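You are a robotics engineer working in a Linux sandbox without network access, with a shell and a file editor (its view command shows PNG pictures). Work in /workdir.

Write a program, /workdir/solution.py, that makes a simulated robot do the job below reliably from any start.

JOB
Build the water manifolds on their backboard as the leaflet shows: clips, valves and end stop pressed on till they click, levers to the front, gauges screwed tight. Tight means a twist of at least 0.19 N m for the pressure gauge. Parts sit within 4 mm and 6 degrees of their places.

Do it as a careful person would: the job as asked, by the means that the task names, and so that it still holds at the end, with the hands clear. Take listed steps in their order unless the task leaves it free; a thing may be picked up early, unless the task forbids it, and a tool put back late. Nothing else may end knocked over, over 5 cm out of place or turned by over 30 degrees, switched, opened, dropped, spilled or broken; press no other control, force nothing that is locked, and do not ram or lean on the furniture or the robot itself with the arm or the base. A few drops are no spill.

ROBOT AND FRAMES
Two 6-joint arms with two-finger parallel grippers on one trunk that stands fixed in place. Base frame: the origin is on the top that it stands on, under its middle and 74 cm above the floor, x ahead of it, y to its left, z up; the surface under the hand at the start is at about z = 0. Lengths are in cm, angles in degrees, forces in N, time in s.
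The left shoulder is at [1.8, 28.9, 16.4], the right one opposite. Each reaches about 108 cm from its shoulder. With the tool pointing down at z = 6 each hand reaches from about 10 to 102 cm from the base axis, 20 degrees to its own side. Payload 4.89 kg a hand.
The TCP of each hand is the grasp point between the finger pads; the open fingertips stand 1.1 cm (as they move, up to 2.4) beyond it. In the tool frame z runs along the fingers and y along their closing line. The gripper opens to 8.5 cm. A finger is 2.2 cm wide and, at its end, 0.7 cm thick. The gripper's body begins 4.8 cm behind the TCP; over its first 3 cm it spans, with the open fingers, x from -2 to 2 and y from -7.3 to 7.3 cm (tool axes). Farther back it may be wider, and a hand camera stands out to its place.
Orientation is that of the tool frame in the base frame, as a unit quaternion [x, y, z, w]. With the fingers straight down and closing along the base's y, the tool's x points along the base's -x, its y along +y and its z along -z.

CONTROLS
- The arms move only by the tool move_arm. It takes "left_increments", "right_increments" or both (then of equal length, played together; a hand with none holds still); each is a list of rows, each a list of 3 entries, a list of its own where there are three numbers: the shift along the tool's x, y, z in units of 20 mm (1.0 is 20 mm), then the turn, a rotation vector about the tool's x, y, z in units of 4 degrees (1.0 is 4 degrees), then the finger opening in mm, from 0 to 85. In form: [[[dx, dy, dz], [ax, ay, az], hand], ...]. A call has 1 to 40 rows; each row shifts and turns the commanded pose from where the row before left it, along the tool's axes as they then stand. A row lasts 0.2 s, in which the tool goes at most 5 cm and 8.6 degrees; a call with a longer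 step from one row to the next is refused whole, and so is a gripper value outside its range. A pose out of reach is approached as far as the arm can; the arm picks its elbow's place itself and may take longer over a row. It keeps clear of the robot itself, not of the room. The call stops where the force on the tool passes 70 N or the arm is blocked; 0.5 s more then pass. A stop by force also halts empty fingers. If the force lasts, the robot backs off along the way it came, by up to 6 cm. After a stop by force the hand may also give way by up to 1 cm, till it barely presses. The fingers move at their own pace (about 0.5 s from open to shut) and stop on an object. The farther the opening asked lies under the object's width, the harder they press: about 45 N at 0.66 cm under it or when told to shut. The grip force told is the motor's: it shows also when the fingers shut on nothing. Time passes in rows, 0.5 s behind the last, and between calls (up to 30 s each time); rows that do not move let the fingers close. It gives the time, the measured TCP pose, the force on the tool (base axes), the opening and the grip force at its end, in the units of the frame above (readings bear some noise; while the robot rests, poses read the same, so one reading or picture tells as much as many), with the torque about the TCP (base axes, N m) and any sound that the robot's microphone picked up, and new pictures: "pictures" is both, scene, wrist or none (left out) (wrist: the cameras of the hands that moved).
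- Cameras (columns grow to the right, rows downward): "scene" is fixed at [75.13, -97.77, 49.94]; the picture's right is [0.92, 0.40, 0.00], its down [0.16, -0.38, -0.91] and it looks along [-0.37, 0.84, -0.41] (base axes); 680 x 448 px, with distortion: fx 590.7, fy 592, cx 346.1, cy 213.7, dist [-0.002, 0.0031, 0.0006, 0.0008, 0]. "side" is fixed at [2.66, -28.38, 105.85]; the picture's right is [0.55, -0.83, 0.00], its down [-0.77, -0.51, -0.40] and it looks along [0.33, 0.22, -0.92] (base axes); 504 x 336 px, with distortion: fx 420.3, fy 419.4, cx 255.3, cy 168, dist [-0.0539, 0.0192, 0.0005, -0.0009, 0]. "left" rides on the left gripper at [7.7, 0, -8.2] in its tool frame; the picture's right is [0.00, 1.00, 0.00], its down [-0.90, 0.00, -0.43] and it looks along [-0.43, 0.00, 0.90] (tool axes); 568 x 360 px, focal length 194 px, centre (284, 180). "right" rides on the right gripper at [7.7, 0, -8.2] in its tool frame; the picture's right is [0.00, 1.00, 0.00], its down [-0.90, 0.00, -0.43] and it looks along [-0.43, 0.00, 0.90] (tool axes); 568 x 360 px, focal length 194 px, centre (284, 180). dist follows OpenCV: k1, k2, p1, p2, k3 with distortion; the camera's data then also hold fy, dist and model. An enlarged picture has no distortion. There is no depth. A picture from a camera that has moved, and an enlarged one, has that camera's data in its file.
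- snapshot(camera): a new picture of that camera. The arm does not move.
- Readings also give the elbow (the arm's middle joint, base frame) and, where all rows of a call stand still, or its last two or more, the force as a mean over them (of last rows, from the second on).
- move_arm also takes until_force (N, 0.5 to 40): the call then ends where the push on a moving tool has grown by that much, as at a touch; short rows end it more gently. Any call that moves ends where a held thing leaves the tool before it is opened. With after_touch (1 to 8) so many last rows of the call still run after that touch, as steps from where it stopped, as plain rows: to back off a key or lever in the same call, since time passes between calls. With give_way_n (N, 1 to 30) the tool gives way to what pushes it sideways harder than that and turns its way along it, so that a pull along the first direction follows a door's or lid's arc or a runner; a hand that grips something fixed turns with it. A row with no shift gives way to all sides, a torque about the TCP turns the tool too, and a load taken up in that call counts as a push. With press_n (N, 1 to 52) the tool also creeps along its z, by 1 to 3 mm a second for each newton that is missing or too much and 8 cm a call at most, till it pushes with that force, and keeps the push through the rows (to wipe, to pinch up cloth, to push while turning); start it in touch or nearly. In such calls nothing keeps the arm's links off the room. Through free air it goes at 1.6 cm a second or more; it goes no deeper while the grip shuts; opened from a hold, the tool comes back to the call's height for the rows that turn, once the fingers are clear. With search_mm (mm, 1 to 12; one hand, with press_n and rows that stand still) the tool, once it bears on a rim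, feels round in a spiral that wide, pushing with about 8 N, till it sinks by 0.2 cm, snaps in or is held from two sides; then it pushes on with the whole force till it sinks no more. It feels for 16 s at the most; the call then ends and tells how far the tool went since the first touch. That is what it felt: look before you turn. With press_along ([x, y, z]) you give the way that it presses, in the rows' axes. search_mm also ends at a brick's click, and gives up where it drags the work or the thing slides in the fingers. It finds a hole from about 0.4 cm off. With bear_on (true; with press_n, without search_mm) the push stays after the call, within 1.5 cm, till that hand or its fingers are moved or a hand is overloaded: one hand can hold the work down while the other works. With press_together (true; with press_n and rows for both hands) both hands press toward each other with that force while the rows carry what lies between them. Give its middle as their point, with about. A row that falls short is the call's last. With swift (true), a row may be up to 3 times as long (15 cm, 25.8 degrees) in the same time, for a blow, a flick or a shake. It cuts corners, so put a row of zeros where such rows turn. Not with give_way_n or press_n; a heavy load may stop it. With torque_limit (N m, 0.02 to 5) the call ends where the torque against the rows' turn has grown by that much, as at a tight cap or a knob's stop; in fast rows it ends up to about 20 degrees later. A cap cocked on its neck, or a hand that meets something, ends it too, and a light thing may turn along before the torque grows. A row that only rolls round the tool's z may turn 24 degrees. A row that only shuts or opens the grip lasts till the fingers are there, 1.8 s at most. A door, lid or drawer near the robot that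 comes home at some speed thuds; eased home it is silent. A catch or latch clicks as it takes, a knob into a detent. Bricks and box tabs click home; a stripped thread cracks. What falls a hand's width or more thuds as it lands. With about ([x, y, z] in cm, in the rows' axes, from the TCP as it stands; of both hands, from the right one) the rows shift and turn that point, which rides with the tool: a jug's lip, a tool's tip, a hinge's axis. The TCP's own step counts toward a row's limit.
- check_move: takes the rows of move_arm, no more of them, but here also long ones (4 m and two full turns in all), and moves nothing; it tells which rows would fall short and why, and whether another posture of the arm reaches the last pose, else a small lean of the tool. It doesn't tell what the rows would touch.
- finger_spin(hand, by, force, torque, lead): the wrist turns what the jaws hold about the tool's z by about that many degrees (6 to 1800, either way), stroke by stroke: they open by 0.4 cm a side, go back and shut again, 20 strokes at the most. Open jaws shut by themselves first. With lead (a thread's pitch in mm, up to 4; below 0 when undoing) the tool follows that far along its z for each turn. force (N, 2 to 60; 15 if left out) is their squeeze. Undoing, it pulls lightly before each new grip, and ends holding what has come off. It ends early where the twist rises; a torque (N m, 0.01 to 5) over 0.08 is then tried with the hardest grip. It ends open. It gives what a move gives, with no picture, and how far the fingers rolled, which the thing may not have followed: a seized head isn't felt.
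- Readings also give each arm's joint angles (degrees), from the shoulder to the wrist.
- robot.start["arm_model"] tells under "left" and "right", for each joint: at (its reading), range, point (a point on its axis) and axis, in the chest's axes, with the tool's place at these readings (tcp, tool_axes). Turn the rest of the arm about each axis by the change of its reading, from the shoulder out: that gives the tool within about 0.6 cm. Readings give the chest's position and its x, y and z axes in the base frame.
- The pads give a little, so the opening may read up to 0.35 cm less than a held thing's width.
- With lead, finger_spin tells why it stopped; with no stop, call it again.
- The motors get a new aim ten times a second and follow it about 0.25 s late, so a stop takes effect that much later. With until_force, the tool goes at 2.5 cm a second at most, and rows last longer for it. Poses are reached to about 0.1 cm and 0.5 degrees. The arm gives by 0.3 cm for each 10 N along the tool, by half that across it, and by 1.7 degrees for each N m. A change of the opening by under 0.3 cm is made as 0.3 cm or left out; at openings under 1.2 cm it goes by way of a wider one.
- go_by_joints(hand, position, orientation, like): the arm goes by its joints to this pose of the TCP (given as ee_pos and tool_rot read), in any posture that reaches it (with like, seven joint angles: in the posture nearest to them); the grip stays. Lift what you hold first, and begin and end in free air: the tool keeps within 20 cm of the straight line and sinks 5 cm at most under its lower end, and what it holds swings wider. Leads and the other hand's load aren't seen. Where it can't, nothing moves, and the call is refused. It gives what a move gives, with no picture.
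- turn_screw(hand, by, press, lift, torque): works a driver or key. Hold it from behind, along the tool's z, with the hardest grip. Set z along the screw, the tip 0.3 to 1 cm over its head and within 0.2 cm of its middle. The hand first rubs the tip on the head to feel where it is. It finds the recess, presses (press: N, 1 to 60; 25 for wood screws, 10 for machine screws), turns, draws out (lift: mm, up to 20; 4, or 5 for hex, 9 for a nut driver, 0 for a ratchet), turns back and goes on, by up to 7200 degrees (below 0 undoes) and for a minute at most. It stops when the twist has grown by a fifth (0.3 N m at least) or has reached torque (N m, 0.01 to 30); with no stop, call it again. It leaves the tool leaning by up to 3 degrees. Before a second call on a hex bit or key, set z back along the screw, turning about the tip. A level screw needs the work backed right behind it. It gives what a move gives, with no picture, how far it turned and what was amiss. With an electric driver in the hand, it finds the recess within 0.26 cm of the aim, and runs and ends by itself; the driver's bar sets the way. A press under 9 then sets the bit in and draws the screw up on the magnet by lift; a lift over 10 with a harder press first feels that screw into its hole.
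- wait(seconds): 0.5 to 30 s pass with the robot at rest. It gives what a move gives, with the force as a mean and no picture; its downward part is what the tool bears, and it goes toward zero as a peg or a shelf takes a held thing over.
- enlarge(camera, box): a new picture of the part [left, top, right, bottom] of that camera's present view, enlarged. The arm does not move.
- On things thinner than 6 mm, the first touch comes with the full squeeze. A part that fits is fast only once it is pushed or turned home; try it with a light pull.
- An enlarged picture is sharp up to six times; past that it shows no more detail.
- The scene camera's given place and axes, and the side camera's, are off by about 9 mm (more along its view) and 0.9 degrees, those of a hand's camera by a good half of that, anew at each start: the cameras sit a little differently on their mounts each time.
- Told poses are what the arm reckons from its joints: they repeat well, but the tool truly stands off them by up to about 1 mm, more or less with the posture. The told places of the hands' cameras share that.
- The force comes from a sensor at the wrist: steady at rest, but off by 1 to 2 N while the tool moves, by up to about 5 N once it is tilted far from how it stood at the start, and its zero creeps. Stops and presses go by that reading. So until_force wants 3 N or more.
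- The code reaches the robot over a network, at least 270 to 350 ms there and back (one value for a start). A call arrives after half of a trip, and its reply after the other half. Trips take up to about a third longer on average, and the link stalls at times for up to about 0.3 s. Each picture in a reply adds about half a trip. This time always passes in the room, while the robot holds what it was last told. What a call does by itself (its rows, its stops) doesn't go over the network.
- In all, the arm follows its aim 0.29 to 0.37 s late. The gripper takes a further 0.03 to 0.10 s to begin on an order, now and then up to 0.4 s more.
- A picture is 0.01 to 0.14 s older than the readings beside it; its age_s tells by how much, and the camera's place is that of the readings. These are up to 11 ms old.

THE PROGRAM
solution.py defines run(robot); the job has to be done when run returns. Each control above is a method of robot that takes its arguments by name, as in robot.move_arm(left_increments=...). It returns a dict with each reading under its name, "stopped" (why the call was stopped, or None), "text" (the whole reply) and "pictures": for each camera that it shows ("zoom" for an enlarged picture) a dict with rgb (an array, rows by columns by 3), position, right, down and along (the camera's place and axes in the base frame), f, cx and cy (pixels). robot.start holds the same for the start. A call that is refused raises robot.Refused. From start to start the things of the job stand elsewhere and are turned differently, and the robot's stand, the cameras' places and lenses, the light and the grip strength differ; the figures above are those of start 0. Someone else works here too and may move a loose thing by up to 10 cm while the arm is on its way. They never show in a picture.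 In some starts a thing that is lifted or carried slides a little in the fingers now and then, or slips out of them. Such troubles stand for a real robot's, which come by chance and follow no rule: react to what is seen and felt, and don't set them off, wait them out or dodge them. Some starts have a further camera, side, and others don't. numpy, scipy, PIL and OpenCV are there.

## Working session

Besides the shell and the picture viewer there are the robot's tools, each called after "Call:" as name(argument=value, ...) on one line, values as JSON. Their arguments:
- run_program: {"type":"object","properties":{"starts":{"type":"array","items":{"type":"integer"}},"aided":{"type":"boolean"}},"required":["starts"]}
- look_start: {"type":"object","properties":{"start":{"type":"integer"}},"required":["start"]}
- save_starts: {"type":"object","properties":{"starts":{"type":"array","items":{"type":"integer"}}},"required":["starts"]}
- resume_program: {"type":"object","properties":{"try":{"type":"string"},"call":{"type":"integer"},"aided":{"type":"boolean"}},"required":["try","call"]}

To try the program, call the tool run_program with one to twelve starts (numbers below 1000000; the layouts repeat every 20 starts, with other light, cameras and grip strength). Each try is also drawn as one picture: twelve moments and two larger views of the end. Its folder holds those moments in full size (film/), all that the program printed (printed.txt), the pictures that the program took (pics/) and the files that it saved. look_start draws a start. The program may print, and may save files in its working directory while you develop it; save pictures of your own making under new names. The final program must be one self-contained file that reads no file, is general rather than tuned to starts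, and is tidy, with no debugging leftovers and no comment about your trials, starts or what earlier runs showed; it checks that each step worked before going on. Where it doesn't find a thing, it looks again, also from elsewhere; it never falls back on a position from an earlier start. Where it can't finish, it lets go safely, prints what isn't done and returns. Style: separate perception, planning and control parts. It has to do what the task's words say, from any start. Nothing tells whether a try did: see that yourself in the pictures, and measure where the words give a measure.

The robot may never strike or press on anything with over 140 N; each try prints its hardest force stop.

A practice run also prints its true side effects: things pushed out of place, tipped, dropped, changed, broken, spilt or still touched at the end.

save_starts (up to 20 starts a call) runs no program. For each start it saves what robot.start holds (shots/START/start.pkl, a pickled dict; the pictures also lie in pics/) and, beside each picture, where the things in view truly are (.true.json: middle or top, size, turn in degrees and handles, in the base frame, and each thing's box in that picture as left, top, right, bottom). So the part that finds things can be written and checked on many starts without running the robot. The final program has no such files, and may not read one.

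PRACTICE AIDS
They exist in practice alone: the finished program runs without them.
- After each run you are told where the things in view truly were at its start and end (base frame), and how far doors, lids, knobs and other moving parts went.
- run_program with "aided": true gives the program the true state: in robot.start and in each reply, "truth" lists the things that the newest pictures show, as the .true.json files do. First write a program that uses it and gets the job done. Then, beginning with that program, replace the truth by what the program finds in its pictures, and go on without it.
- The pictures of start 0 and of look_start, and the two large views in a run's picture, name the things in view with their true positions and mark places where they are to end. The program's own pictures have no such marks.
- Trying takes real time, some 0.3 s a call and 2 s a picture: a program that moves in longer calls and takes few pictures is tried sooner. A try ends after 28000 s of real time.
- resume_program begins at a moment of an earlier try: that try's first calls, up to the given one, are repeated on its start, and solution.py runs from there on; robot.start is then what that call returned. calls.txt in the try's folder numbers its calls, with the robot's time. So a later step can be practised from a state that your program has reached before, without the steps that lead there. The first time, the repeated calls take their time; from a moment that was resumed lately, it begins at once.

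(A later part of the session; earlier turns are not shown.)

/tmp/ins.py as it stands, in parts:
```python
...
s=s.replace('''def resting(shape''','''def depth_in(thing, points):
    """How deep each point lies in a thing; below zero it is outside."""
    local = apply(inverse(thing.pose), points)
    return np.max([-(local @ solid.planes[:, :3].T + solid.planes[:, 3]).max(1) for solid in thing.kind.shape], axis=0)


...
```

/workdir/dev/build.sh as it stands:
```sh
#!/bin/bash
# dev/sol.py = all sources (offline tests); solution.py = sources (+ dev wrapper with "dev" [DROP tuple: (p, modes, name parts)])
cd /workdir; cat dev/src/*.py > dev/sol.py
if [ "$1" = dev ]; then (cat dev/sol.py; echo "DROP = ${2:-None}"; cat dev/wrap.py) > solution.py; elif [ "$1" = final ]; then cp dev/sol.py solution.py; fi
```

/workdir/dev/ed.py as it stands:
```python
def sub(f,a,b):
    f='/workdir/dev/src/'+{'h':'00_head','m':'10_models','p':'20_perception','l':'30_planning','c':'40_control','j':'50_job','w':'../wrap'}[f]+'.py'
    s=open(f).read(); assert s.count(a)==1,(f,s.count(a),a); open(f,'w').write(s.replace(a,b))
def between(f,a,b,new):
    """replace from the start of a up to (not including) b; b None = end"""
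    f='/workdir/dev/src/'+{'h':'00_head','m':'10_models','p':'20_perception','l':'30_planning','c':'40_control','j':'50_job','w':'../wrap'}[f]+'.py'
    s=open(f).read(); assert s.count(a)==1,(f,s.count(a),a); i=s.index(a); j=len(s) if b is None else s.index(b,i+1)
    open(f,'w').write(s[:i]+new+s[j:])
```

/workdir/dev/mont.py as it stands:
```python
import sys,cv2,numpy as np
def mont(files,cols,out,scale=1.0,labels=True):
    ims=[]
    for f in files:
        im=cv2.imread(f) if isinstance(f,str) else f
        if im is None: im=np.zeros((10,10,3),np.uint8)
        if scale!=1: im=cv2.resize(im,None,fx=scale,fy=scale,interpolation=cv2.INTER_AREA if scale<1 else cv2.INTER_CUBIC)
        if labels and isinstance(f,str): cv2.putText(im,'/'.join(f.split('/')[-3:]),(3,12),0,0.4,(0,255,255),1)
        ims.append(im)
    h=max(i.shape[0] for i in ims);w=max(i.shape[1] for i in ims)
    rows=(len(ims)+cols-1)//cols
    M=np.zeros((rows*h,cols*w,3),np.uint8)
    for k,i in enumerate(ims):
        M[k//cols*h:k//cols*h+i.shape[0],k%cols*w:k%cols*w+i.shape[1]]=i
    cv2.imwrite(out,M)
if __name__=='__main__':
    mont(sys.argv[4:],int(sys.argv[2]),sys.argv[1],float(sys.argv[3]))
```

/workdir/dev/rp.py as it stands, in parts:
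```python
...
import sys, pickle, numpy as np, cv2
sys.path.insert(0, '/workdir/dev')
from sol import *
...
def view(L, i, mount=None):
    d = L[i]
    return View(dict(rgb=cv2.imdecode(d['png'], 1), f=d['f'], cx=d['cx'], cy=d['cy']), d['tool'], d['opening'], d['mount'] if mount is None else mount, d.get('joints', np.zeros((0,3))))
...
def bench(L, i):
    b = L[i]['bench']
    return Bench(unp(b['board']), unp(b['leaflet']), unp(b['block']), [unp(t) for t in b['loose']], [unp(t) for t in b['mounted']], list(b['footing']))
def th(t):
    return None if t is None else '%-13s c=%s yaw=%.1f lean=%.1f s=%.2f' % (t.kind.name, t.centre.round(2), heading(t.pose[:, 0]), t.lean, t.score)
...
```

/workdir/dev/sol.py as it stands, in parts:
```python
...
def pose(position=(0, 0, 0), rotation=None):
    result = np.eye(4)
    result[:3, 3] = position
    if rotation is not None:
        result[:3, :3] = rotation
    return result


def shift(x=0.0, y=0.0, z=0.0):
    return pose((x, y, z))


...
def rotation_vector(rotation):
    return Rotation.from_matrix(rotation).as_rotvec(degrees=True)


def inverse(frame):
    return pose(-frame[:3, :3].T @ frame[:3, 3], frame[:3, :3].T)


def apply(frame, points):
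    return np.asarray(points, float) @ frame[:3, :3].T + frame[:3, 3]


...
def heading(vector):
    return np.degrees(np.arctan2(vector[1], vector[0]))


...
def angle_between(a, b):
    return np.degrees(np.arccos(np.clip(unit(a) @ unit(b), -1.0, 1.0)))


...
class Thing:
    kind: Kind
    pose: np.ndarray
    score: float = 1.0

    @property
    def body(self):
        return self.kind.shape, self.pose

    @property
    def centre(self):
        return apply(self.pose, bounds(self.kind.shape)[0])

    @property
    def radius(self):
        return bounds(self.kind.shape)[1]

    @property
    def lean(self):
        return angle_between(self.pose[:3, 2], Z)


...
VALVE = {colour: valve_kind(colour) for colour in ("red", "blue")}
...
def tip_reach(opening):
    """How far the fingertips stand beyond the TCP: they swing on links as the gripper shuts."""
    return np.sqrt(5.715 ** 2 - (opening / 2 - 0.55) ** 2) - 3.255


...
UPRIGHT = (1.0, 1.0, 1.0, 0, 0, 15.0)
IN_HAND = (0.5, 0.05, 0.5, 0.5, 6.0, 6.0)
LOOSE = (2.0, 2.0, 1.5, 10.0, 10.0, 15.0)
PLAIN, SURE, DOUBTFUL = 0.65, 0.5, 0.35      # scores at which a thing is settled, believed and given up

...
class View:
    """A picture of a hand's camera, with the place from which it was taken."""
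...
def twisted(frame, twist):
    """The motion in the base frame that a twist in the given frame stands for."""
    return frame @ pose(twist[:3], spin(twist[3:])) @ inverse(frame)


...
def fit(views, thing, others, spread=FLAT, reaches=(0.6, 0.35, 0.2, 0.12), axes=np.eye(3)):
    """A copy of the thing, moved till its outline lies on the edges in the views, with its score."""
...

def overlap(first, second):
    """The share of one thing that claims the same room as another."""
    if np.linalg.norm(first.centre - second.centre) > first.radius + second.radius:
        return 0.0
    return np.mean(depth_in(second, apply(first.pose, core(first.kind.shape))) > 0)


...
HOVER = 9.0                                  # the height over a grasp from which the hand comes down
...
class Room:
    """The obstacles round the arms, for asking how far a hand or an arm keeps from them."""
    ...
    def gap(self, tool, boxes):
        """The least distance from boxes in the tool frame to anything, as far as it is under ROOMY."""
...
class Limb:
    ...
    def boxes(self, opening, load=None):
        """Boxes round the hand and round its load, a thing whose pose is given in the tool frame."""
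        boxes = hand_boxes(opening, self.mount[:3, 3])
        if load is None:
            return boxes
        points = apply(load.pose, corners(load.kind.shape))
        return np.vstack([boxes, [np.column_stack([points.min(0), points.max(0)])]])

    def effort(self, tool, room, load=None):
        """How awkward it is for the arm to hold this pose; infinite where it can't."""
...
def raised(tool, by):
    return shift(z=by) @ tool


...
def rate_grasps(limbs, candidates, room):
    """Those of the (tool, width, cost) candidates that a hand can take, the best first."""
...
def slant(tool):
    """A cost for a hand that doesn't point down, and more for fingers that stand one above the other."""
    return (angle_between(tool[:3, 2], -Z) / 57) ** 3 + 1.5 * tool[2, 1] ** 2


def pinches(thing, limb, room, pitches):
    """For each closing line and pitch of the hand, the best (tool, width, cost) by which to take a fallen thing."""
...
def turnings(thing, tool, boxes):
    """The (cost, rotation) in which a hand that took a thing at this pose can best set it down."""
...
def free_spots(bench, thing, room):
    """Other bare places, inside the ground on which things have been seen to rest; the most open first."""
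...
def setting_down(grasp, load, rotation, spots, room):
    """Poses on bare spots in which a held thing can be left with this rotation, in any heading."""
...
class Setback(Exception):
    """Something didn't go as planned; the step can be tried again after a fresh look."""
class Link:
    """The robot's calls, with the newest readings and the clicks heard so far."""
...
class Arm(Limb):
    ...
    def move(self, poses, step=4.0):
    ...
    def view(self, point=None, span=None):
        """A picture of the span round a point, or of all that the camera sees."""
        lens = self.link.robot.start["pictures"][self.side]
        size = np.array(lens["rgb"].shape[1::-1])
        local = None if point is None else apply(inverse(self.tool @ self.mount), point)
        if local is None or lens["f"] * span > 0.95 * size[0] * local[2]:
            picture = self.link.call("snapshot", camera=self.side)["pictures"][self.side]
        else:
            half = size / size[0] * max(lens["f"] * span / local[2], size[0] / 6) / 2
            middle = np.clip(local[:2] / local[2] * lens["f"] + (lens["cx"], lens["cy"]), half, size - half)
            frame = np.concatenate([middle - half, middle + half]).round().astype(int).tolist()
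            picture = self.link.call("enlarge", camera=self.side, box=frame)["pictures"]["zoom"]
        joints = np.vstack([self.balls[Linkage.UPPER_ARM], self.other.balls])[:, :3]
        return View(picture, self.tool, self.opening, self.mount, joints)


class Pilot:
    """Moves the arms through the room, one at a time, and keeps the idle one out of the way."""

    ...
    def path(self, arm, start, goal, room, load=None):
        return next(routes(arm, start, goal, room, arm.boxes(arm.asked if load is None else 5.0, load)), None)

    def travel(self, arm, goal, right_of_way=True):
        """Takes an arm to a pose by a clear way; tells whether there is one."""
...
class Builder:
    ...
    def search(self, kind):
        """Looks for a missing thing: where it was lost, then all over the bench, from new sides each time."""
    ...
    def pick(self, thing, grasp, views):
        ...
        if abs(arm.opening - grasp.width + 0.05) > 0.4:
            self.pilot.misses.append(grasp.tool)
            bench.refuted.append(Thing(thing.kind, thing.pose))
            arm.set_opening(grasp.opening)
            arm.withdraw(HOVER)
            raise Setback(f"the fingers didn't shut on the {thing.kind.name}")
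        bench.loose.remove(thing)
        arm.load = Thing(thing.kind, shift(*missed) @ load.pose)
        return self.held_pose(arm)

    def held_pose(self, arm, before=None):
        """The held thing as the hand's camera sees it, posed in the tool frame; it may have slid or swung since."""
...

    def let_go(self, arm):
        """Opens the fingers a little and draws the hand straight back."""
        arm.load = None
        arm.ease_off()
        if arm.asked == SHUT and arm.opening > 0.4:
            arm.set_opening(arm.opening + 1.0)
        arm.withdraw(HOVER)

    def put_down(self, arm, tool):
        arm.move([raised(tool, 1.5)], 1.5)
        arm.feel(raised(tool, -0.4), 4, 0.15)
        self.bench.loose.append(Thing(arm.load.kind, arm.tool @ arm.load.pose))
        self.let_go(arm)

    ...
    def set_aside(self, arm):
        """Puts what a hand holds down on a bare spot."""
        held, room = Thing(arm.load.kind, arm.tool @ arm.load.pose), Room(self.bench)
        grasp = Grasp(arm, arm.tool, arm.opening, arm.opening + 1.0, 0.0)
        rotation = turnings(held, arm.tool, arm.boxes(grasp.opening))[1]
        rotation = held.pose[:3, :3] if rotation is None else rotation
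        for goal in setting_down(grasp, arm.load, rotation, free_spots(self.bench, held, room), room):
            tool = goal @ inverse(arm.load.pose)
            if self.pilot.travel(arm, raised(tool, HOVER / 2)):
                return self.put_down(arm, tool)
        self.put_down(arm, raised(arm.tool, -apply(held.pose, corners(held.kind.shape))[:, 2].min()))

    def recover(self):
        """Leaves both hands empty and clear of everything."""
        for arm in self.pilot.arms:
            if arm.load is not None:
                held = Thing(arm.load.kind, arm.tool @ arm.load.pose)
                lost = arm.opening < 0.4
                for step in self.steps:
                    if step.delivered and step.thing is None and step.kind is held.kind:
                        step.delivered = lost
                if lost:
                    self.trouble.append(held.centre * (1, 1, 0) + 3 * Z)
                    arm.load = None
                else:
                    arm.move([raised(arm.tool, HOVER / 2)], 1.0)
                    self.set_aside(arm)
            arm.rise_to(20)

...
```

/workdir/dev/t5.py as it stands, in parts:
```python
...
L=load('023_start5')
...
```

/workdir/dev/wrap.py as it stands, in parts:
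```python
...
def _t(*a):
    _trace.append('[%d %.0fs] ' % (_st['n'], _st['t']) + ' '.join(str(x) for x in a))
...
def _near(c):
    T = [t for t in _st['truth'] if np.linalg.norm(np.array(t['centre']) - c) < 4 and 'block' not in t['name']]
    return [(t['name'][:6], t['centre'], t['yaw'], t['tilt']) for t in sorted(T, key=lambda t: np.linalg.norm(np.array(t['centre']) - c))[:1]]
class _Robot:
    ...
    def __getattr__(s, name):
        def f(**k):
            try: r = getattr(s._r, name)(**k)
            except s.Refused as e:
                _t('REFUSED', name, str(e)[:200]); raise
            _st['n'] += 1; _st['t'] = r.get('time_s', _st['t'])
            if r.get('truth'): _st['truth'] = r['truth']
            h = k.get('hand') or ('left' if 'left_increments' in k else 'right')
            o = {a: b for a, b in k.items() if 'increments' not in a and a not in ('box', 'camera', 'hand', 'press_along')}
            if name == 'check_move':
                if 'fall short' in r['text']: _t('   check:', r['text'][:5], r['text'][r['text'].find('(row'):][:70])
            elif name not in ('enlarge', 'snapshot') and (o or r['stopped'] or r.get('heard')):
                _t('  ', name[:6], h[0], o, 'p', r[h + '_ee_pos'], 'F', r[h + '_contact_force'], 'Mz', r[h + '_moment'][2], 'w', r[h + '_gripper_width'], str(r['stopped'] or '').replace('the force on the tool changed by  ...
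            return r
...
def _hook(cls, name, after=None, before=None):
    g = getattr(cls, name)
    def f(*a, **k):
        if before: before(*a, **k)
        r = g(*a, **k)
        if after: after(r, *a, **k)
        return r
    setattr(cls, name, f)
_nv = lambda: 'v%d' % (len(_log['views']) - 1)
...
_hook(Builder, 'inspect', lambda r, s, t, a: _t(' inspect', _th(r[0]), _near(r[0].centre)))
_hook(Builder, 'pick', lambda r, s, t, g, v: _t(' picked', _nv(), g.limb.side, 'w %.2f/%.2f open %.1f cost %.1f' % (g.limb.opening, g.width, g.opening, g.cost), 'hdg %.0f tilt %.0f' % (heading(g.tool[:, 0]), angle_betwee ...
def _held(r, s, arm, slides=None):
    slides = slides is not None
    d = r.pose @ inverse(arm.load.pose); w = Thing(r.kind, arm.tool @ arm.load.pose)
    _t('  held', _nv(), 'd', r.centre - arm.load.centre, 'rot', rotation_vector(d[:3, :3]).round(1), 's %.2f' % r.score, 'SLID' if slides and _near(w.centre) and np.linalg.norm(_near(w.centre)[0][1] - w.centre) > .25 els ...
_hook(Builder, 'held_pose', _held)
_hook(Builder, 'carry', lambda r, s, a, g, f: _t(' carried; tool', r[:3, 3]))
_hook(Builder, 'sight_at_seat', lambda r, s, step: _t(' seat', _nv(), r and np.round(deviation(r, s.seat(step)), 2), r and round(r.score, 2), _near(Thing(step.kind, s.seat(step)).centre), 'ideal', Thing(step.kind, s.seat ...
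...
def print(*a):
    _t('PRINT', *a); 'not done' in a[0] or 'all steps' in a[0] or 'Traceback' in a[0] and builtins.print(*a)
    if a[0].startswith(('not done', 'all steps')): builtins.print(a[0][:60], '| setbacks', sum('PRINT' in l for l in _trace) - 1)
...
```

```bash
cd /workdir; sed -n 128,166p runs/038_start202/trace.txt | cut -c1-230; grep -h "seat v" runs/038_start202/trace.txt | cut -c1-150
```

```text
[462 905s]  inspect blue valve c=[51.65 39.26  6.  ] yaw=-163.0 lean=0.0 s=0.85 []
[469 921s]    move_a l {'until_force': 7} p [51.81, 38.79, 10.37] F [0.2, -0.6, -0.2] Mz 0.02 w 3.01   
[471 922s]   held v91 d [ 0.08  0.06 -0.28] rot [ 0.2 -1.6 -0.1] s 0.84  nominal [51.67 39.26  6.  ] -163.0 []
[471 922s]  picked v91 left w 1.54/1.55 open 3.0 cost 0.2 hdg 107 tilt 0 []
[476 929s]   held v92 d [ 0.06  0.05 -0.22] rot [ 0.2 -1.3 -0.1] s 0.82  nominal [41.64 20.68 15.14] -135.0 []
[476 929s]  carried; tool [42.01 20.34 15.07]
[477 935s]    move_a l {'until_force': 6} p [42.02, 20.38, 16.19] F [-0.1, -1.1, -2.5] Mz 0.01 w 1.54 stopped in row 25 (lef  
[478 938s]    move_a l {'press_n': 22} p [42.07, 20.35, 15.09] F [-2.0, 0.2, 15.4] Mz 0.02 w 1.54  snap 
[490 952s]  seat v94 [0.14 0.04 0.   0.29] 0.81 [] ideal [41.66 20.68 10.7 ]
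[490 952s] == attempt blue valve on outlet 2
[499 960s]  scan left v96 [59. 35.  6.] 30 loose 4
[499 960s]  inspect blue valve c=[59.09 35.22  6.  ] yaw=-163.0 lean=0.0 s=0.84 []
[506 976s]    move_a l {'until_force': 7} p [59.26, 34.79, 10.43] F [0.4, -0.5, -0.6] Mz 0.01 w 2.94   
[508 978s]   held v98 d [-0.02  0.07 -0.11] rot [ 0.1 -1.1 -0.1] s 0.82  nominal [59.13 35.22  6.01] -163.2 []
[508 978s]  picked v98 left w 1.54/1.55 open 3.0 cost 0.1 hdg 107 tilt 0 []
[513 987s]   held v99 d [ 0.13  0.05 -0.38] rot [ 0.2 -2.   0.2] s 0.82  nominal [38.17 17.2  15.15] -134.7 []
[514 989s]  carried; tool [38.6  16.69 14.85]
[515 994s]    move_a l {'until_force': 6} p [38.57, 16.75, 16.31] F [0.4, -0.7, -2.7] Mz 0.02 w 1.54 stopped in row 24 (lef  
[516 997s]    move_a l {'press_n': 22} p [38.66, 16.7, 15.61] F [-2.2, 0.2, 20.2] Mz 0.0 w 1.54   
[517 999s]    move_a l {'press_n': 36} p [38.74, 16.62, 15.1] F [-2.9, 0.1, 32.7] Mz 0.02 w 1.54   
[518 1002s]    move_a l {'press_n': 50} p [38.76, 16.64, 14.59] F [-7.1, 2.5, 47.8] Mz 0.01 w 1.54  snap 
[530 1016s]  seat v101 [0.36 0.15 0.   0.07] 0.72 [] ideal [38.13 17.15 10.7 ]
[530 1016s] PRINT blue valve on outlet 2: it sits 0.4 cm aside, 0.2 cm high and 0 degrees off
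[530 1016s] == attempt blue valve on outlet 2
[539 1028s]  scan left v103 [38. 17. 11.] 30 loose 4
[539 1028s]  inspect blue valve c=[38.37 16.99 10.86] yaw=-134.5 lean=0.0 s=0.72 []
[546 1046s]    move_a l {'until_force': 7} p [38.63, 16.67, 15.22] F [-0.3, -0.4, -0.2] Mz 0.0 w 2.91   
[548 1048s]   held v105 d [0.18 0.07 0.01] rot [-0.1  2.6 -0.3] s 0.75  nominal [38.37 16.93 10.86] -134.9 []
[548 1048s]  picked v105 left w 1.54/1.55 open 3.0 cost 0.1 hdg 135 tilt 0 []
[550 1050s]    move_a l {} p [38.65, 16.66, 19.2] F [0.1, -0.9, -2.7] Mz -0.01 w 1.54  pop 
[553 1052s]   held v106 d [ 0.33  0.06 -0.38] rot [-0.1 -0.6 -0.2] s 0.77  nominal [38.16 17.17 15.24] -134.9 []
[554 1054s]  carried; tool [38.67 16.63 14.64]
[555 1058s]    move_a l {'until_force': 6} p [38.69, 16.64, 17.16] F [-0.8, -1.4, 0.1] Mz -0.01 w 1.54 stopped in row 16 (lef  
[555 1058s] PRINT blue valve on outlet 2: something is in the way
[558 1063s]    move_a l {} p [28.15, 27.68, 20.79] F [0.2, -0.9, -1.1] Mz 0.0 w 0.0 stopped in row 9 (left hand): the held thing left the tool; the commanded pose is now the measured one thud 
[558 1063s] PRINT blue valve on outlet 2: the blue valve slipped out of the fingers
[567 1074s] REVIEW v108 ['blue valve on outlet 2', 'blue valve on outlet 3', 'gauge on the hot manifold', 'gauge on the cold manifold']
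[567 1074s] == attempt blue valve on outlet 2
[575 1084s]  scan left v110 [27. 28.  3.] 37 loose 4
[141 271s]  seat v30 [0.06 0.02 0.   0.19] 0.72 [] ideal [42.39  8.75  5.65]
[211 428s]  seat v45 [0.08 0.03 0.   0.09] 0.64 [] ideal [36.38 14.76  5.65]
[252 510s]  seat v52 [0.02 0.17 0.   0.45] 0.74 [] ideal [48.11 20.49  7.09]
[270 543s]  seat v54 [0.04 0.12 0.   0.19] 0.81 [] ideal [48.11 20.49  7.09]
[308 612s]  seat v61 [0.05 0.01 0.   0.18] 0.94 [] ideal [29.03  1.38  7.09]
[347 683s]  seat v68 [0.18 0.05 0.   0.42] 0.82 [] ideal [47.59 14.59 10.7 ]
[413 827s]  seat v80 [0.18 0.02 0.   0.37] 0.79 [] ideal [44.05 11.05 10.7 ]
[453 895s]  seat v87 [0.04 0.12 0.   0.  ] 0.82 [] ideal [40.84  7.19  7.99]
[490 952s]  seat v94 [0.14 0.04 0.   0.29] 0.81 [] ideal [41.66 20.68 10.7 ]
[530 1016s]  seat v101 [0.36 0.15 0.   0.07] 0.72 [] ideal [38.13 17.15 10.7 ]
[614 1159s]  seat v117 [0.31 0.18 0.   1.  ] 0.76 [] ideal [38.13 17.15 10.7 ]
```

```bash
cd /workdir
cat > solution.py <<'E'
import numpy as np
from scipy.spatial.transform import Rotation as R
def run(robot):
    h='left'
    def show(t,r): print(t,r[h+'_ee_pos'],'F',r[h+'_contact_force'],'M',r[h+'_moment'],'w',r[h+'_gripper_width'],'q',r[h+'_joint angles'][6],'z',R.from_quat(r[h+'_tool_rot']).as_matrix()[:2,2].round(3),r.get('heard'),r['stopped'])
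    show('wait',robot.wait(seconds=2))
    for k in range(8):
        show('roll',robot.move_arm(left_increments=[[[0,0,0],[0,0,2.5],0]]*2))
E
```

```text
(no output)
```

Call:
resume_program(try="038_start203", call=549)

```text
start 203: the program ran to its end; ended at 985 s after 9 calls; force stops 1, the hardest at 70 N; side effects: mf gauge is still touched; picture: runs/039_start203/film.png
truly, at the start (base frame, cm): hot manifold middle [27.5, -0.9, 2.8], turned -83.0 degrees; cold manifold middle [16.1, 13.3, 2.8], turned -96.0 degrees; saddle clip middle [33.4, -22.7, 1.1], turned -88.0 degrees; saddle clip middle [37.0, -30.4, 1.1], turned -105.0 degrees; ball valve middle [29.2, 37.7, 6.0], turned -60.0 degrees; ball valve middle [35.0, 37.7, 2.9], turned 103.0 degrees; ball valve middle [39.6, 43.6, 6.0], turned -60.0 degrees; ball valve middle [32.1, 32.5, 6.0], turned -60.0 degrees; ball valve middle [42.6, 38.4, 6.0], turned -60.0 degrees; end stop middle [34.8, 40.9, 3.3], turned -60.0 degrees; pressure gauge middle [24.1, -31.3, 2.1], turned -75.0 degrees; pressure gauge middle [31.0, -38.7, 2.1], turned -58.0 degrees; manifold leaflet middle [60.1, -4.1, 13.3], turned -98.0 degrees; valve block middle [36.3, 38.3, 1.4], turned -60.0 degrees
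truly, at the end (base frame, cm): hot manifold middle [43.7, 6.0, 5.7], turned -90.0 degrees; cold manifold middle [35.3, 6.3, 5.7], turned -90.0 degrees; saddle clip middle [39.5, 18.5, 7.1], turned -90.0 degrees; saddle clip middle [39.5, -8.5, 7.1], turned -90.0 degrees; ball valve middle [34.9, 14.1, 10.7], turned -91.0 degrees; ball valve middle [34.8, 4.1, 10.7], turned -90.0 degrees; ball valve middle [34.9, 9.0, 10.8], turned -90.0 degrees; ball valve middle [43.3, 13.8, 10.8], turned -90.0 degrees; ball valve middle [43.3, 8.8, 10.8], turned -90.0 degrees; end stop middle [43.7, 3.8, 8.0], turned 177.0 degrees; pressure gauge middle [43.7, -3.5, 9.2], turned 145.0 degrees; pressure gauge middle [31.0, -38.7, 2.1], turned -58.0 degrees; manifold leaflet middle [60.1, -4.1, 13.3], turned -98.0 degrees; valve block middle [36.3, 38.3, 1.4], turned -60.0 degrees
wait [43.92, -3.47, 11.95] F [-1.3, 2.2, -1.0] M [-1.11, -0.46, -0.02] w 4.35 q -129.2 z [-0.068  0.064] None None
roll [43.93, -3.46, 11.94] F [-0.9, 1.7, -0.6] M [-0.33, -0.1, 0.05] w 4.35 q -149.3 z [-0.078  0.077] None None
roll [43.87, -3.46, 11.93] F [-0.4, 0.8, -2.4] M [-0.04, 0.04, 0.07] w 4.32 q -169.0 z [-0.076  0.086] None None
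roll [43.82, -3.51, 11.92] F [0.5, 1.8, -2.9] M [0.01, -0.04, 0.05] w 4.32 q -175.1 z [-0.077  0.092] None None
roll [43.81, -3.55, 11.92] F [0.9, 2.6, -0.8] M [0.05, -0.02, 0.03] w 4.32 q -175.1 z [-0.077  0.092] None None
roll [43.81, -3.6, 11.93] F [1.5, 2.1, -2.8] M [0.0, -0.04, 0.05] w 4.32 q -175.4 z [-0.075  0.091] None None
roll [43.81, -3.62, 11.93] F [1.7, 3.8, -0.5] M [-0.05, 0.05, 0.06] w 4.32 q -175.4 z [-0.075  0.091] None None
roll [43.76, -3.63, 11.94] F [2.7, 6.9, -0.1] M [0.05, -0.09, 0.04] w 4.29 q -175.3 z [-0.071  0.09 ] None None
roll [43.76, -3.63, 11.94] F [3.5, 10.0, -0.3] M [-0.02, -0.1, 0.0] w 4.29 q -175.3 z [-0.072  0.093] None None
```

```bash
cd /workdir
cat > dev/t14.py <<'E'
import re,glob,numpy as np,collections
np.set_printoptions(precision=2,suppress=True,linewidth=200)
OFF={'ball v':0}
rows=collections.defaultdict(list)
for f in sorted(glob.glob('/workdir/runs/03[2-7]*/trace.txt')):
    first=None
    T=open(f).read().split('\n')
    for n,l in enumerate(T):
        m=re.search(r"held v(\d+) d \[(.*?)\] rot \[(.*?)\] s (\S+) (SLID)? nominal \[(.*?)\] \S+ \[\('(.*?)', \[(.*?)\], (\S+), (\S+)\)",l)
        if not m: continue
        a=lambda s:np.array(s.replace(',',' ').split(),float)
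        d=dict(d=a(m[2]),rot=a(m[3]),s=float(m[4]),nom=a(m[6]),name=m[7],c=a(m[8]),tilt=float(m[10]),v=int(m[1]))
        if 'picked' in T[n+1]:
            first=d; first['hand']=int(re.search(r'tilt (\d+)',T[n+1])[1])
        elif first and first['hand']<3 and first['name']==d['name']:
            e=d['c']-d['nom']; e0=first['c']-first['nom']
            rows[d['name']].append((np.hypot(*e[:2]),e[2]-e0[2],d['tilt'],np.hypot(*(d['d']-first['d'])[:2]),(d['d']-first['d'])[2],abs((d['rot']-first['rot'])[1]),f.split('/')[3],d['v']))
            first=None
for k,v in rows.items():
    A=np.array([r[:6] for r in v]); print(k,len(v),'true xy,dz,tilt | est dxy,dz,drot: p50',np.percentile(abs(A),50,0),'p90',np.percentile(abs(A),90,0),'max',abs(A).max(0))
    for r in v:
        if r[2]>2 or abs(r[1])>.35: print('     ',np.array(r[:6]),r[6:])
E
python dev/t14.py
```

```text
hot ma 21 true xy,dz,tilt | est dxy,dz,drot: p50 [0.09 0.04 0.   0.01 0.01 0.2 ] p90 [ 0.16  0.11 26.    0.03  0.05  0.7 ] max [  0.88   0.66 155.     0.4    0.55   2.1 ]
      [ 0.88 -0.38 26.    0.02 -0.04  2.1 ] ('032_start4', 35)
      [ 0.08 -0.66  0.    0.02  0.55  1.1 ] ('034_start53', 32)
      [  0.07  -0.1  155.     0.4    0.2    0.1 ] ('035_start71', 37)
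      [ 0.07 -0.03 30.    0.04  0.02  0.7 ] ('035_start71', 46)
cold m 19 true xy,dz,tilt | est dxy,dz,drot: p50 [0.08 0.06 0.   0.01 0.02 0.2 ] p90 [0.12 0.15 1.   0.03 0.06 0.6 ] max [0.14 0.77 1.   0.06 0.69 1.  ]
      [ 0.11 -0.77  0.    0.03  0.69  1.  ] ('035_start71', 72)
saddle 38 true xy,dz,tilt | est dxy,dz,drot: p50 [0.04 0.02 0.   0.05 0.02 0.2 ] p90 [0.1  0.08 1.   0.11 0.06 0.5 ] max [0.16 0.32 1.   0.19 0.27 0.6 ]
ball v 90 true xy,dz,tilt | est dxy,dz,drot: p50 [0.06 0.03 0.   0.08 0.15 0.3 ] p90 [0.1  0.07 1.   0.15 0.29 1.01] max [ 0.18  0.4  90.    0.24  0.42  1.6 ]
      [ 0.07 -0.4   1.    0.12  0.18  1.3 ] ('033_start50', 100)
      [ 0.07 -0.01 90.    0.14  0.12  0.9 ] ('034_start57', 103)
      [ 0.02 -0.03 90.    0.16  0.16  1.1 ] ('034_start57', 108)
      [ 0.18 -0.39  1.    0.02  0.35  0.7 ] ('035_start71', 95)
end st 21 true xy,dz,tilt | est dxy,dz,drot: p50 [0.07 0.04 0.   0.02 0.02 0.4 ] p90 [0.1  0.18 1.   0.05 0.21 1.5 ] max [ 0.48  0.35 27.    0.14  0.38  5.9 ]
      [ 0.48 -0.35 27.    0.03 -0.02  1.5 ] ('032_start2', 143)
pressu 36 true xy,dz,tilt | est dxy,dz,drot: p50 [0.07 0.03 0.   0.05 0.05 1.7 ] p90 [0.12 0.08 1.   0.24 0.45 4.  ] max [ 0.28  0.26 69.    0.38  0.58  6.9 ]
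      [ 0.28  0.01 69.    0.15  0.34  0.4 ] ('035_start64', 160)
      [ 0.25 -0.11 12.    0.31 -0.02  1.1 ] ('035_start71', 201)
```

```bash
cd /workdir; cat > /tmp/e.py <<'E'
import sys; sys.path.insert(0,'/workdir/dev')
from ed import *
sub('p','''IN_HAND = (0.5, 0.05, 0.5, 0.5, 6.0, 6.0)
''','''IN_HAND = (0.5, 0.05, 0.5, 0.5, 6.0, 6.0)
SLIDING = (0, 0, 0.5, 0, 0, 0)
''')
sub('p','''def overlap(first, second):''','''def sight_in_hand(view, held):
    """A held thing as the camera of that hand sees it."""
    return fit([view], held, [], IN_HAND, (0.5, 0.3, 0.15, 0.1, 0.08), view.tool[:3, :3])


def slip_in_hand(view, before, pads):
    """The motion by which a held thing has slid down since it was sighted, or else swung about the pads."""
    slid = [fit([view], Thing(before.kind, shift(z=-slide) @ before.pose), [], SLIDING, (0.4, 0.2, 0.1, 0.08))
            for slide in (0.0, 0.5, 1.0, 1.6)]
    best = max(slid, key=lambda thing: thing.score + 0.04 * (thing is slid[0]))
    if best.score < before.score - 0.2:
        swung = [sight_in_hand(view, Thing(before.kind, twisted(pads, (0, 0, 0, 0, swing, 0)) @ before.pose))
                 for swing in range(-48, 49, 12)]
        best = max([best, *swung], key=lambda thing: thing.score + 0.15 * (thing is best))
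    return best.pose @ inverse(before.pose) if best.score > DOUBTFUL else np.eye(4)


def overlap(first, second):''')
between('j','''        return self.held_pose(arm)
''','''    def let_go(self, arm):''','''        first_sight = sight_in_hand(arm.view_of_load(), arm.held)
        return Thing(thing.kind, inverse(arm.tool) @ first_sight.pose, first_sight.score)

    def carry(self, arm, goal, first_sight):
        """Brings the held thing over its goal and gives the tool pose that sets it there, however it has slipped."""
        load, tool = arm.load, goal @ inverse(arm.load.pose)
        if not self.pilot.travel(arm, raised(tool, HOVER / 2)):
            raise Setback(f"there is no way for the {load.kind.name}")
        slip = slip_in_hand(arm.view_of_load(), Thing(load.kind, arm.tool @ first_sight.pose, first_sight.score),
                            arm.tool @ shift(z=tip_reach(arm.opening) - 0.8))
        load.pose = inverse(arm.tool) @ slip @ arm.held.pose
        tool = goal @ inverse(load.pose)
        if np.linalg.norm(rotation_vector(slip[:3, :3])) > 0.1:
            room = Room(self.bench)
            if room.gap(tool, arm.boxes(arm.opening + 1.0)) < 0 or not np.isfinite(arm.effort(tool, room)):
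                raise Setback(f"the {load.kind.name} has swung in the fingers")
            arm.move([raised(tool, HOVER / 2)], 1.0)
        return tool

''')
sub('j','''        self.bench.loose.append(Thing(arm.load.kind, arm.tool @ arm.load.pose))
''','''        self.bench.loose.append(arm.held)
''')
sub('j','''        held, room = Thing(arm.load.kind, arm.tool @ arm.load.pose), Room(self.bench)
''','''        held, room = arm.held, Room(self.bench)
''')
sub('j','''                held = Thing(arm.load.kind, arm.tool @ arm.load.pose)
                lost = arm.opening < 0.4
''','''                held, lost = arm.held, arm.opening < 0.4
''')
sub('c','''    @property
    def balls(self):''','''    @property
    def held(self):
        """The load, posed in the base frame."""
        return Thing(self.load.kind, self.tool @ self.load.pose)

    @property
    def balls(self):''')
sub('c','''        return View(picture, self.tool, self.opening, self.mount, joints)
''','''        return View(picture, self.tool, self.opening, self.mount, joints)

    def view_of_load(self):
        return self.view(apply(self.tool, (0, 0, 2.5)), 15 + 0.6 * self.load.radius)
''')
between('w','''def _held(r, s, arm''','''_hook(Builder, 'carry',''','''_sih, _slip = sight_in_hand, slip_in_hand
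def slip_in_hand(view, before, pads):
    r = _slip(view, before, pads)
    _t('  slip', _nv(), 'd', apply(r, before.centre) - before.centre, 'rot', rotation_vector(r[:3, :3]).round(1), 's0 %.2f' % before.score, 'nominal', before.centre, _near(before.centre))
    return r
''')
sub('w','''_t(' picked', _nv(), g.limb.side,''','''_t(' picked', _nv(), g.limb.side, 'd', r.centre - g.limb.load.centre, 's %.2f' % r.score,''')
sub('w',"""'Mz', r[h + '_moment'][2], 'w', r[h + '_gripper_width'], str(r['stopped']""","""'M', r[h + '_moment'], 'w', r[h + '_gripper_width'], r.get('heard') or '', str(r['stopped']""")
sub('w',"""[:(22 if o.get('until_force') else 130)], r.get('heard') or '', ""","""[:(22 if o.get('until_force') else 90)], """)
E
python /tmp/e.py; dev/build.sh dev; cat > dev/t15.py <<'E'
"""offline test of slip_in_hand against truth"""
from rp import *
import re,glob,collections
rows=collections.defaultdict(list)
a=lambda s:np.array(s.replace(',',' ').split(),float)
for f in sorted(glob.glob('/workdir/runs/03[3-5]*/trace.txt')):
    run=f.split('/')[3]; L=load(run); first=None; T=open(f).read().split('\n')
    for n,l in enumerate(T):
        m=re.search(r"held v(\d+) d \[(.*?)\] rot \[(.*?)\] s (\S+) (SLID)? nominal \[(.*?)\] (\S+) \[\('(.*?)', \[(.*?)\], (\S+), (\S+)\)",l)
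        if not m: continue
        d=dict(nom=a(m[6]),name=m[8],c=a(m[9]),tilt=float(m[11]),v=int(m[1]))
        if 'picked' in T[n+1]:
            first=d; b=bench(L,d['v']-1); t=min(b.loose,key=lambda t:np.linalg.norm(t.centre-d['nom']))
            t=Thing(t.kind,shift(*(d['nom']-t.centre))@t.pose); v=view(L,d['v']); s=sight_in_hand(v,t); first['s']=Thing(s.kind,inverse(v.tool)@s.pose,s.score); first['down']=v.tool[2,2]<-.99
        elif first and first['name']==d['name']:
            v=view(L,d['v']); s=first['s']; bef=Thing(s.kind,v.tool@s.pose,s.score)
            r=slip_in_hand(v,bef,v.tool@shift(z=tip_reach(L[d['v']]['opening'])-.8))
            true=(d['c']-d['nom'])[2]-(first['c']-first['nom'])[2]; est=(apply(r,bef.centre)-bef.centre)[2]; rot=np.linalg.norm(rotation_vector(r[:3,:3]))
            if first['down'] and v.tool[2,2]<-.99: rows[d['name']].append(est-true)
            if rot>.1 or abs(true)>.25 or abs(est)>.25: print(run,d['v'],s.kind.name,'down' if first['down'] and v.tool[2,2]<-.99 else 'tilted','true %.2f est %.2f rot %.1f tilt %.0f'%(true,est,rot,d['tilt']))
            first=None
for k,v in rows.items(): print(k,len(v),np.percentile(np.abs(v),(50,90,100)))
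E
cd dev; python t15.py; cat t5.py | head -40
```

```text
033_start50 49 clip down true -0.32 est -0.24 rot 0.0 tilt 0
033_start50 93 blue valve down true -0.27 est -0.20 rot 0.0 tilt 0
033_start50 100 blue valve down true -0.40 est -0.44 rot 0.0 tilt 1
034_start53 32 hot manifold down true -0.66 est -0.53 rot 0.0 tilt 0
034_start53 109 gauge down true -0.02 est -0.04 rot 3.8 tilt 1
034_start57 96 blue valve tilted true 0.24 est 0.45 rot 16.3 tilt 21
034_start57 143 gauge down true 0.05 est -0.39 rot 0.0 tilt 1
034_start58 113 gauge down true 0.05 est -0.32 rot 0.0 tilt 0
035_start64 165 gauge tilted true 0.20 est 0.34 rot 0.0 tilt 1
035_start71 67 cold manifold tilted true -0.29 est 0.20 rot 0.0 tilt 32
035_start71 72 cold manifold down true -0.77 est -0.71 rot 0.0 tilt 0
035_start71 95 red valve down true -0.39 est -0.41 rot 0.0 tilt 1
035_start72 56 cold manifold tilted true -0.61 est -0.58 rot 0.0 tilt 1
035_start72 63 clip down true -0.28 est -0.25 rot 0.0 tilt 0
hot ma 17 [0.05 0.1  0.13]
cold m 16 [0.06 0.13 0.16]
saddle 32 [0.03 0.07 0.1 ]
ball v 78 [0.03 0.07 0.19]
end st 17 [0.03 0.06 0.1 ]
pressu 29 [0.03 0.13 0.44]
from rp import *
import time
L=load('023_start5')
i=[k for k,d in enumerate(L) if d['bench'] and len(d['bench']['mounted'])==int(sys.argv[1])][0]
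st=pickle.load(open('/workdir/shots/5/start.pkl','rb'))
class R: start=st
link=Link(R)
def test(kind, local, tag):
    b=bench(L,i); P=Pilot(link,b)
    t=Thing(kind,b.board.pose@local)
    b.loose=[t]; b.block=None
    room=Room(b,t); c=time.time()
    g=next(clearing_plans(P.arms,t,b,room),None)
    if g is None: print('%-22s NONE %.1fs'%(tag,time.time()-c)); return
    gr,goal=g; rel=goal@inverse(gr.load(t).pose)
    tip=apply(inverse(t.pose)@gr.tool,(0,0,tip_reach(gr.width)))
    print('%-22s lean %3.0f->%3.0f unrest %.1f tilt %2.0f->%2.0f w %.1f op %.1f cost %.1f tip %s line %s %s %.1fs'%(tag,t.lean,Thing(kind,goal).lean,unrest(kind,goal[:3,:3]),angle_between(gr.tool[:3,2],-Z),angle_between(rel[:3,2],-Z),gr.width,gr.opening,gr.cost,tip.round(1),(t.pose[:3,:3].T@gr.tool[:3,1]).round(1),gr.limb.side[0],time.time()-c))
def rest(kind,way,z=0): return shift(z=z)@at_rest(Thing(kind,np.eye(4)),way[:3,:3])
if sys.argv[2]=='bench':
    for k,ways in ((MANIFOLD['blue'],[turn(X,90),turn(X,-90),turn(X,180)]),(VALVE['blue'],VALVE['blue'].rests[1:]),(CLIP,[turn(Y,102),turn(Y,180)]),(GAUGE,GAUGE.rests[1:]),(STOP,STOP.rests[1:])):
        for n,w in enumerate(ways): test(k,shift(0,-20)@turn(Z,0 if k.name.endswith('fold') else 40)@rest(k,w),'%s %d'%(k.name,n))
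else:
    for x in ():
      for k,w,y in ((GAUGE,turn(Y,66),0),(GAUGE,turn(X,66),0),(GAUGE,turn(Z,45)@turn(X,66),0),(GAUGE,turn(X,180),0),(STOP,turn(Y,90),1.5),(STOP,turn(Z,45)@turn(Y,90),1),(VALVE['blue'],turn(Z,90)@VALVE['blue'].rests[1],0),(VALVE['blue'],turn(Z,90)@VALVE['blue'].rests[2],1.)):
        test(k,shift(x,y)@rest(k,w,SLAB),'%s x%d y%.1f'%(k.name,x,y))
if sys.argv[2]=='trough':
    V=VALVE['blue']
    for x,y,w in ((-4,1.5,turn(Z,90)@V.rests[1]),(-4,-1.5,turn(Z,90)@V.rests[1]),(-8,-1.5,turn(Z,-90)@V.rests[1]),(-8,1.5,turn(Z,-90)@V.rests[1]),(-11,0,turn(Z,-90)@V.rests[1])):
        loc=shift(x,y,SLAB)@w@shift(z=-8.3)
        b=bench(L,i); P=Pilot(link,b); t=Thing(V,b.board.pose@loc); b.loose=[t]; room=Room(b,t); c=time.time(); pl=next(dragging_plans(P.arms,t,room),None)
        print('  drag',x,y,pl and (pl[2]@b.board.pose[:3,:3],(inverse(b.board.pose)@pl[1])[:3].T.round(2).tolist()),round(time.time()-c))
```

```bash
cd /workdir; python - <<'E'
import sys; sys.path.insert(0,'/workdir/dev')
from ed import *
sub('p','''        best = max([best, *swung], key=lambda thing: thing.score + 0.15 * (thing is best))
''','''        swung = [thing for thing in swung if angle_between(thing.pose[:3, 2], before.pose[:3, 2]) > 9]
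        best = max([best, *swung], key=lambda thing: thing.score + 0.15 * (thing is best))
''')
E
dev/build.sh dev; cd dev; cat > t16.py <<'E'
from rp import *
import time
L=load('038_start202')
st=pickle.load(open('/workdir/shots/2/start.pkl','rb'))
class R: start=st
link=Link(R)
for i in (123,143):
    b=bench(L,i); P=Pilot(link,b); t=[t for t in b.loose if t.kind is VALVE['blue']][0]; room=Room(b,t)
    print(th(t),'axis',t.pose[:3,2], 'spots',free_spots(b,t,room)[:,:2].round().tolist())
    opts=[]
    for tool,width,cost in pinches(t,P.arms[0],room,range(-60,61,15)):
        rem,rot=turnings(t,tool,P.arms[0].boxes(width+1))
        if rot is not None: opts.append((cost+slant(tool)+rem,(tool,width,cost),rot,rem))
    for c,cand,rot,rem in sorted(opts,key=lambda o:o[0])[:24]:
        out=[]
        for arm in P.arms:
            g=rate_grasps([arm],[cand],room)
            out.append(len(list(itertools.islice(setting_down(g[0],g[0].load(t),rot,free_spots(b,t,room),room),3))) if g else None)
        print('  %.1f rem %.1f lean->%.0f tilt %.0f hdg %.0f w %.1f'%(c,rem,angle_between(rot[:,2],Z),angle_between(cand[0][:3,2],-Z),heading(cand[0][:,0]),cand[1]),out)
E
python t16.py; sed -n 200,232p ../runs/038_start202/trace.txt | cut -c1-180
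```

```text
[683 1283s]  scan left v131 [30. 31.  1.] 30 loose 3
[683 1283s]  inspect blue valve c=[30.04 30.72  1.23] yaw=-70.6 lean=88.7 s=0.78 []
[691 1309s]    move_a l {'until_force': 7} p [25.51, 29.18, 3.66] F [0.6, -1.1, -0.7] Mz 0.06 w 2.24   
[694 1314s] PRINT blue valve on outlet 3: the fingers didn't shut on the blue valve
[704 1327s] REVIEW v134 ['blue valve on outlet 3', 'gauge on the hot manifold', 'gauge on the cold manifold']
[704 1327s] == attempt blue valve on outlet 3
[712 1338s]  scan left v136 [30. 31.  1.] 30 loose 3
[712 1338s]  inspect blue valve c=[30.15 30.18  1.09] yaw=-91.8 lean=90.0 s=0.75 []
[719 1365s]    move_a l {'until_force': 7} p [30.34, 30.13, 2.97] F [0.3, -0.3, -0.2] Mz 0.02 w 4.83   
[721 1366s]   held v138 d [ 0.09  0.09 -0.08] rot [ 0.   2.5 -0.4] s 0.80  nominal [30.19 30.16  1.1 ] -90.2 []
[721 1366s]  picked v138 left w 3.49/3.38 open 4.8 cost 0.8 hdg 178 tilt 0 []
[726 1371s]   held v139 d [-0.06  0.09  0.03] rot [ 0.6  2.1 -0.3] s 0.83  nominal [30.07 36.31  5.57] -75.9 []
[727 1373s]  carried; tool [30.08 36.33  3.08]
[727 1373s]  put_down blue valve c=[30.07 36.39  1.09] yaw=-75.0 lean=90.0 s=1.00 tilt 1
[729 1378s]    move_a l {'until_force': 4} p [30.03, 36.36, 3.02] F [0.0, -0.9, 1.0] Mz 0.01 w 3.49 stopped in row 13 (lef  
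[731 1381s] == attempt blue valve on outlet 3
[740 1392s]  scan left v141 [30. 36.  1.] 30 loose 3
[740 1392s]  inspect blue valve c=[29.8  36.42  1.09] yaw=-74.4 lean=90.0 s=0.78 []
[747 1419s]    move_a l {'until_force': 7} p [29.98, 36.45, 3.26] F [0.6, -1.7, 0.1] Mz 0.01 w 4.77   
[749 1420s]   held v143 d [ 0.07  0.09 -0.09] rot [-0.1  3.1 -0.2] s 0.78  nominal [29.88 36.44  1.13] -73.8 []
[749 1420s]  picked v143 left w 3.49/3.38 open 4.8 cost 0.8 hdg -164 tilt 0 []
[754 1425s]   held v144 d [-0.01  0.09 -0.01] rot [ 0.4  2.7 -0.1] s 0.82  nominal [30.07 30.75  5.57] -74.8 []
[754 1425s]  carried; tool [30.19 30.72  3.26]
[754 1425s]  put_down blue valve c=[30.07 30.73  1.09] yaw=-75.0 lean=90.0 s=1.00 tilt 0
[756 1430s]    move_a l {'until_force': 4} p [30.16, 30.72, 3.34] F [0.2, -1.3, -0.2] Mz 0.01 w 3.49 stopped in row 13 (lef  
[758 1434s] == attempt blue valve on outlet 3
[767 1445s]  scan left v146 [30. 31.  1.] 30 loose 3
[767 1445s]  inspect blue valve c=[30.1  30.72  1.17] yaw=-75.5 lean=90.1 s=0.78 []
[774 1470s]    move_a l {'until_force': 7} p [30.35, 30.72, 3.03] F [0.4, -1.1, 0.2] Mz 0.02 w 4.8   
[776 1472s]   held v148 d [ 0.13  0.09 -0.02] rot [-0.1  3.2 -0.4] s 0.79  nominal [30.09 30.69  1.18] -75.8 []
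[776 1472s]  picked v148 left w 3.49/3.38 open 4.8 cost 0.8 hdg -165 tilt 0 []
[781 1477s]   held v149 d [-0.05  0.09  0.13] rot [ 0.7  2.6 -0.2] s 0.81  nominal [30.1  36.43  5.6 ] -75.8 []
[782 1479s]  carried; tool [30.16 36.35  3.1 ]Traceback (most recent call last):
  File "/workdir/dev/t16.py", line 8, in <module>
    b=bench(L,i); P=Pilot(link,b); t=[t for t in b.loose if t.kind is VALVE['blue']][0]; room=Room(b,t)
                                     ~~~~~~~~~~~~~~~~~~~~~~~~~~~~~~~~~~~~~~~~~~~~~~~^^^
IndexError: list index out of range
```

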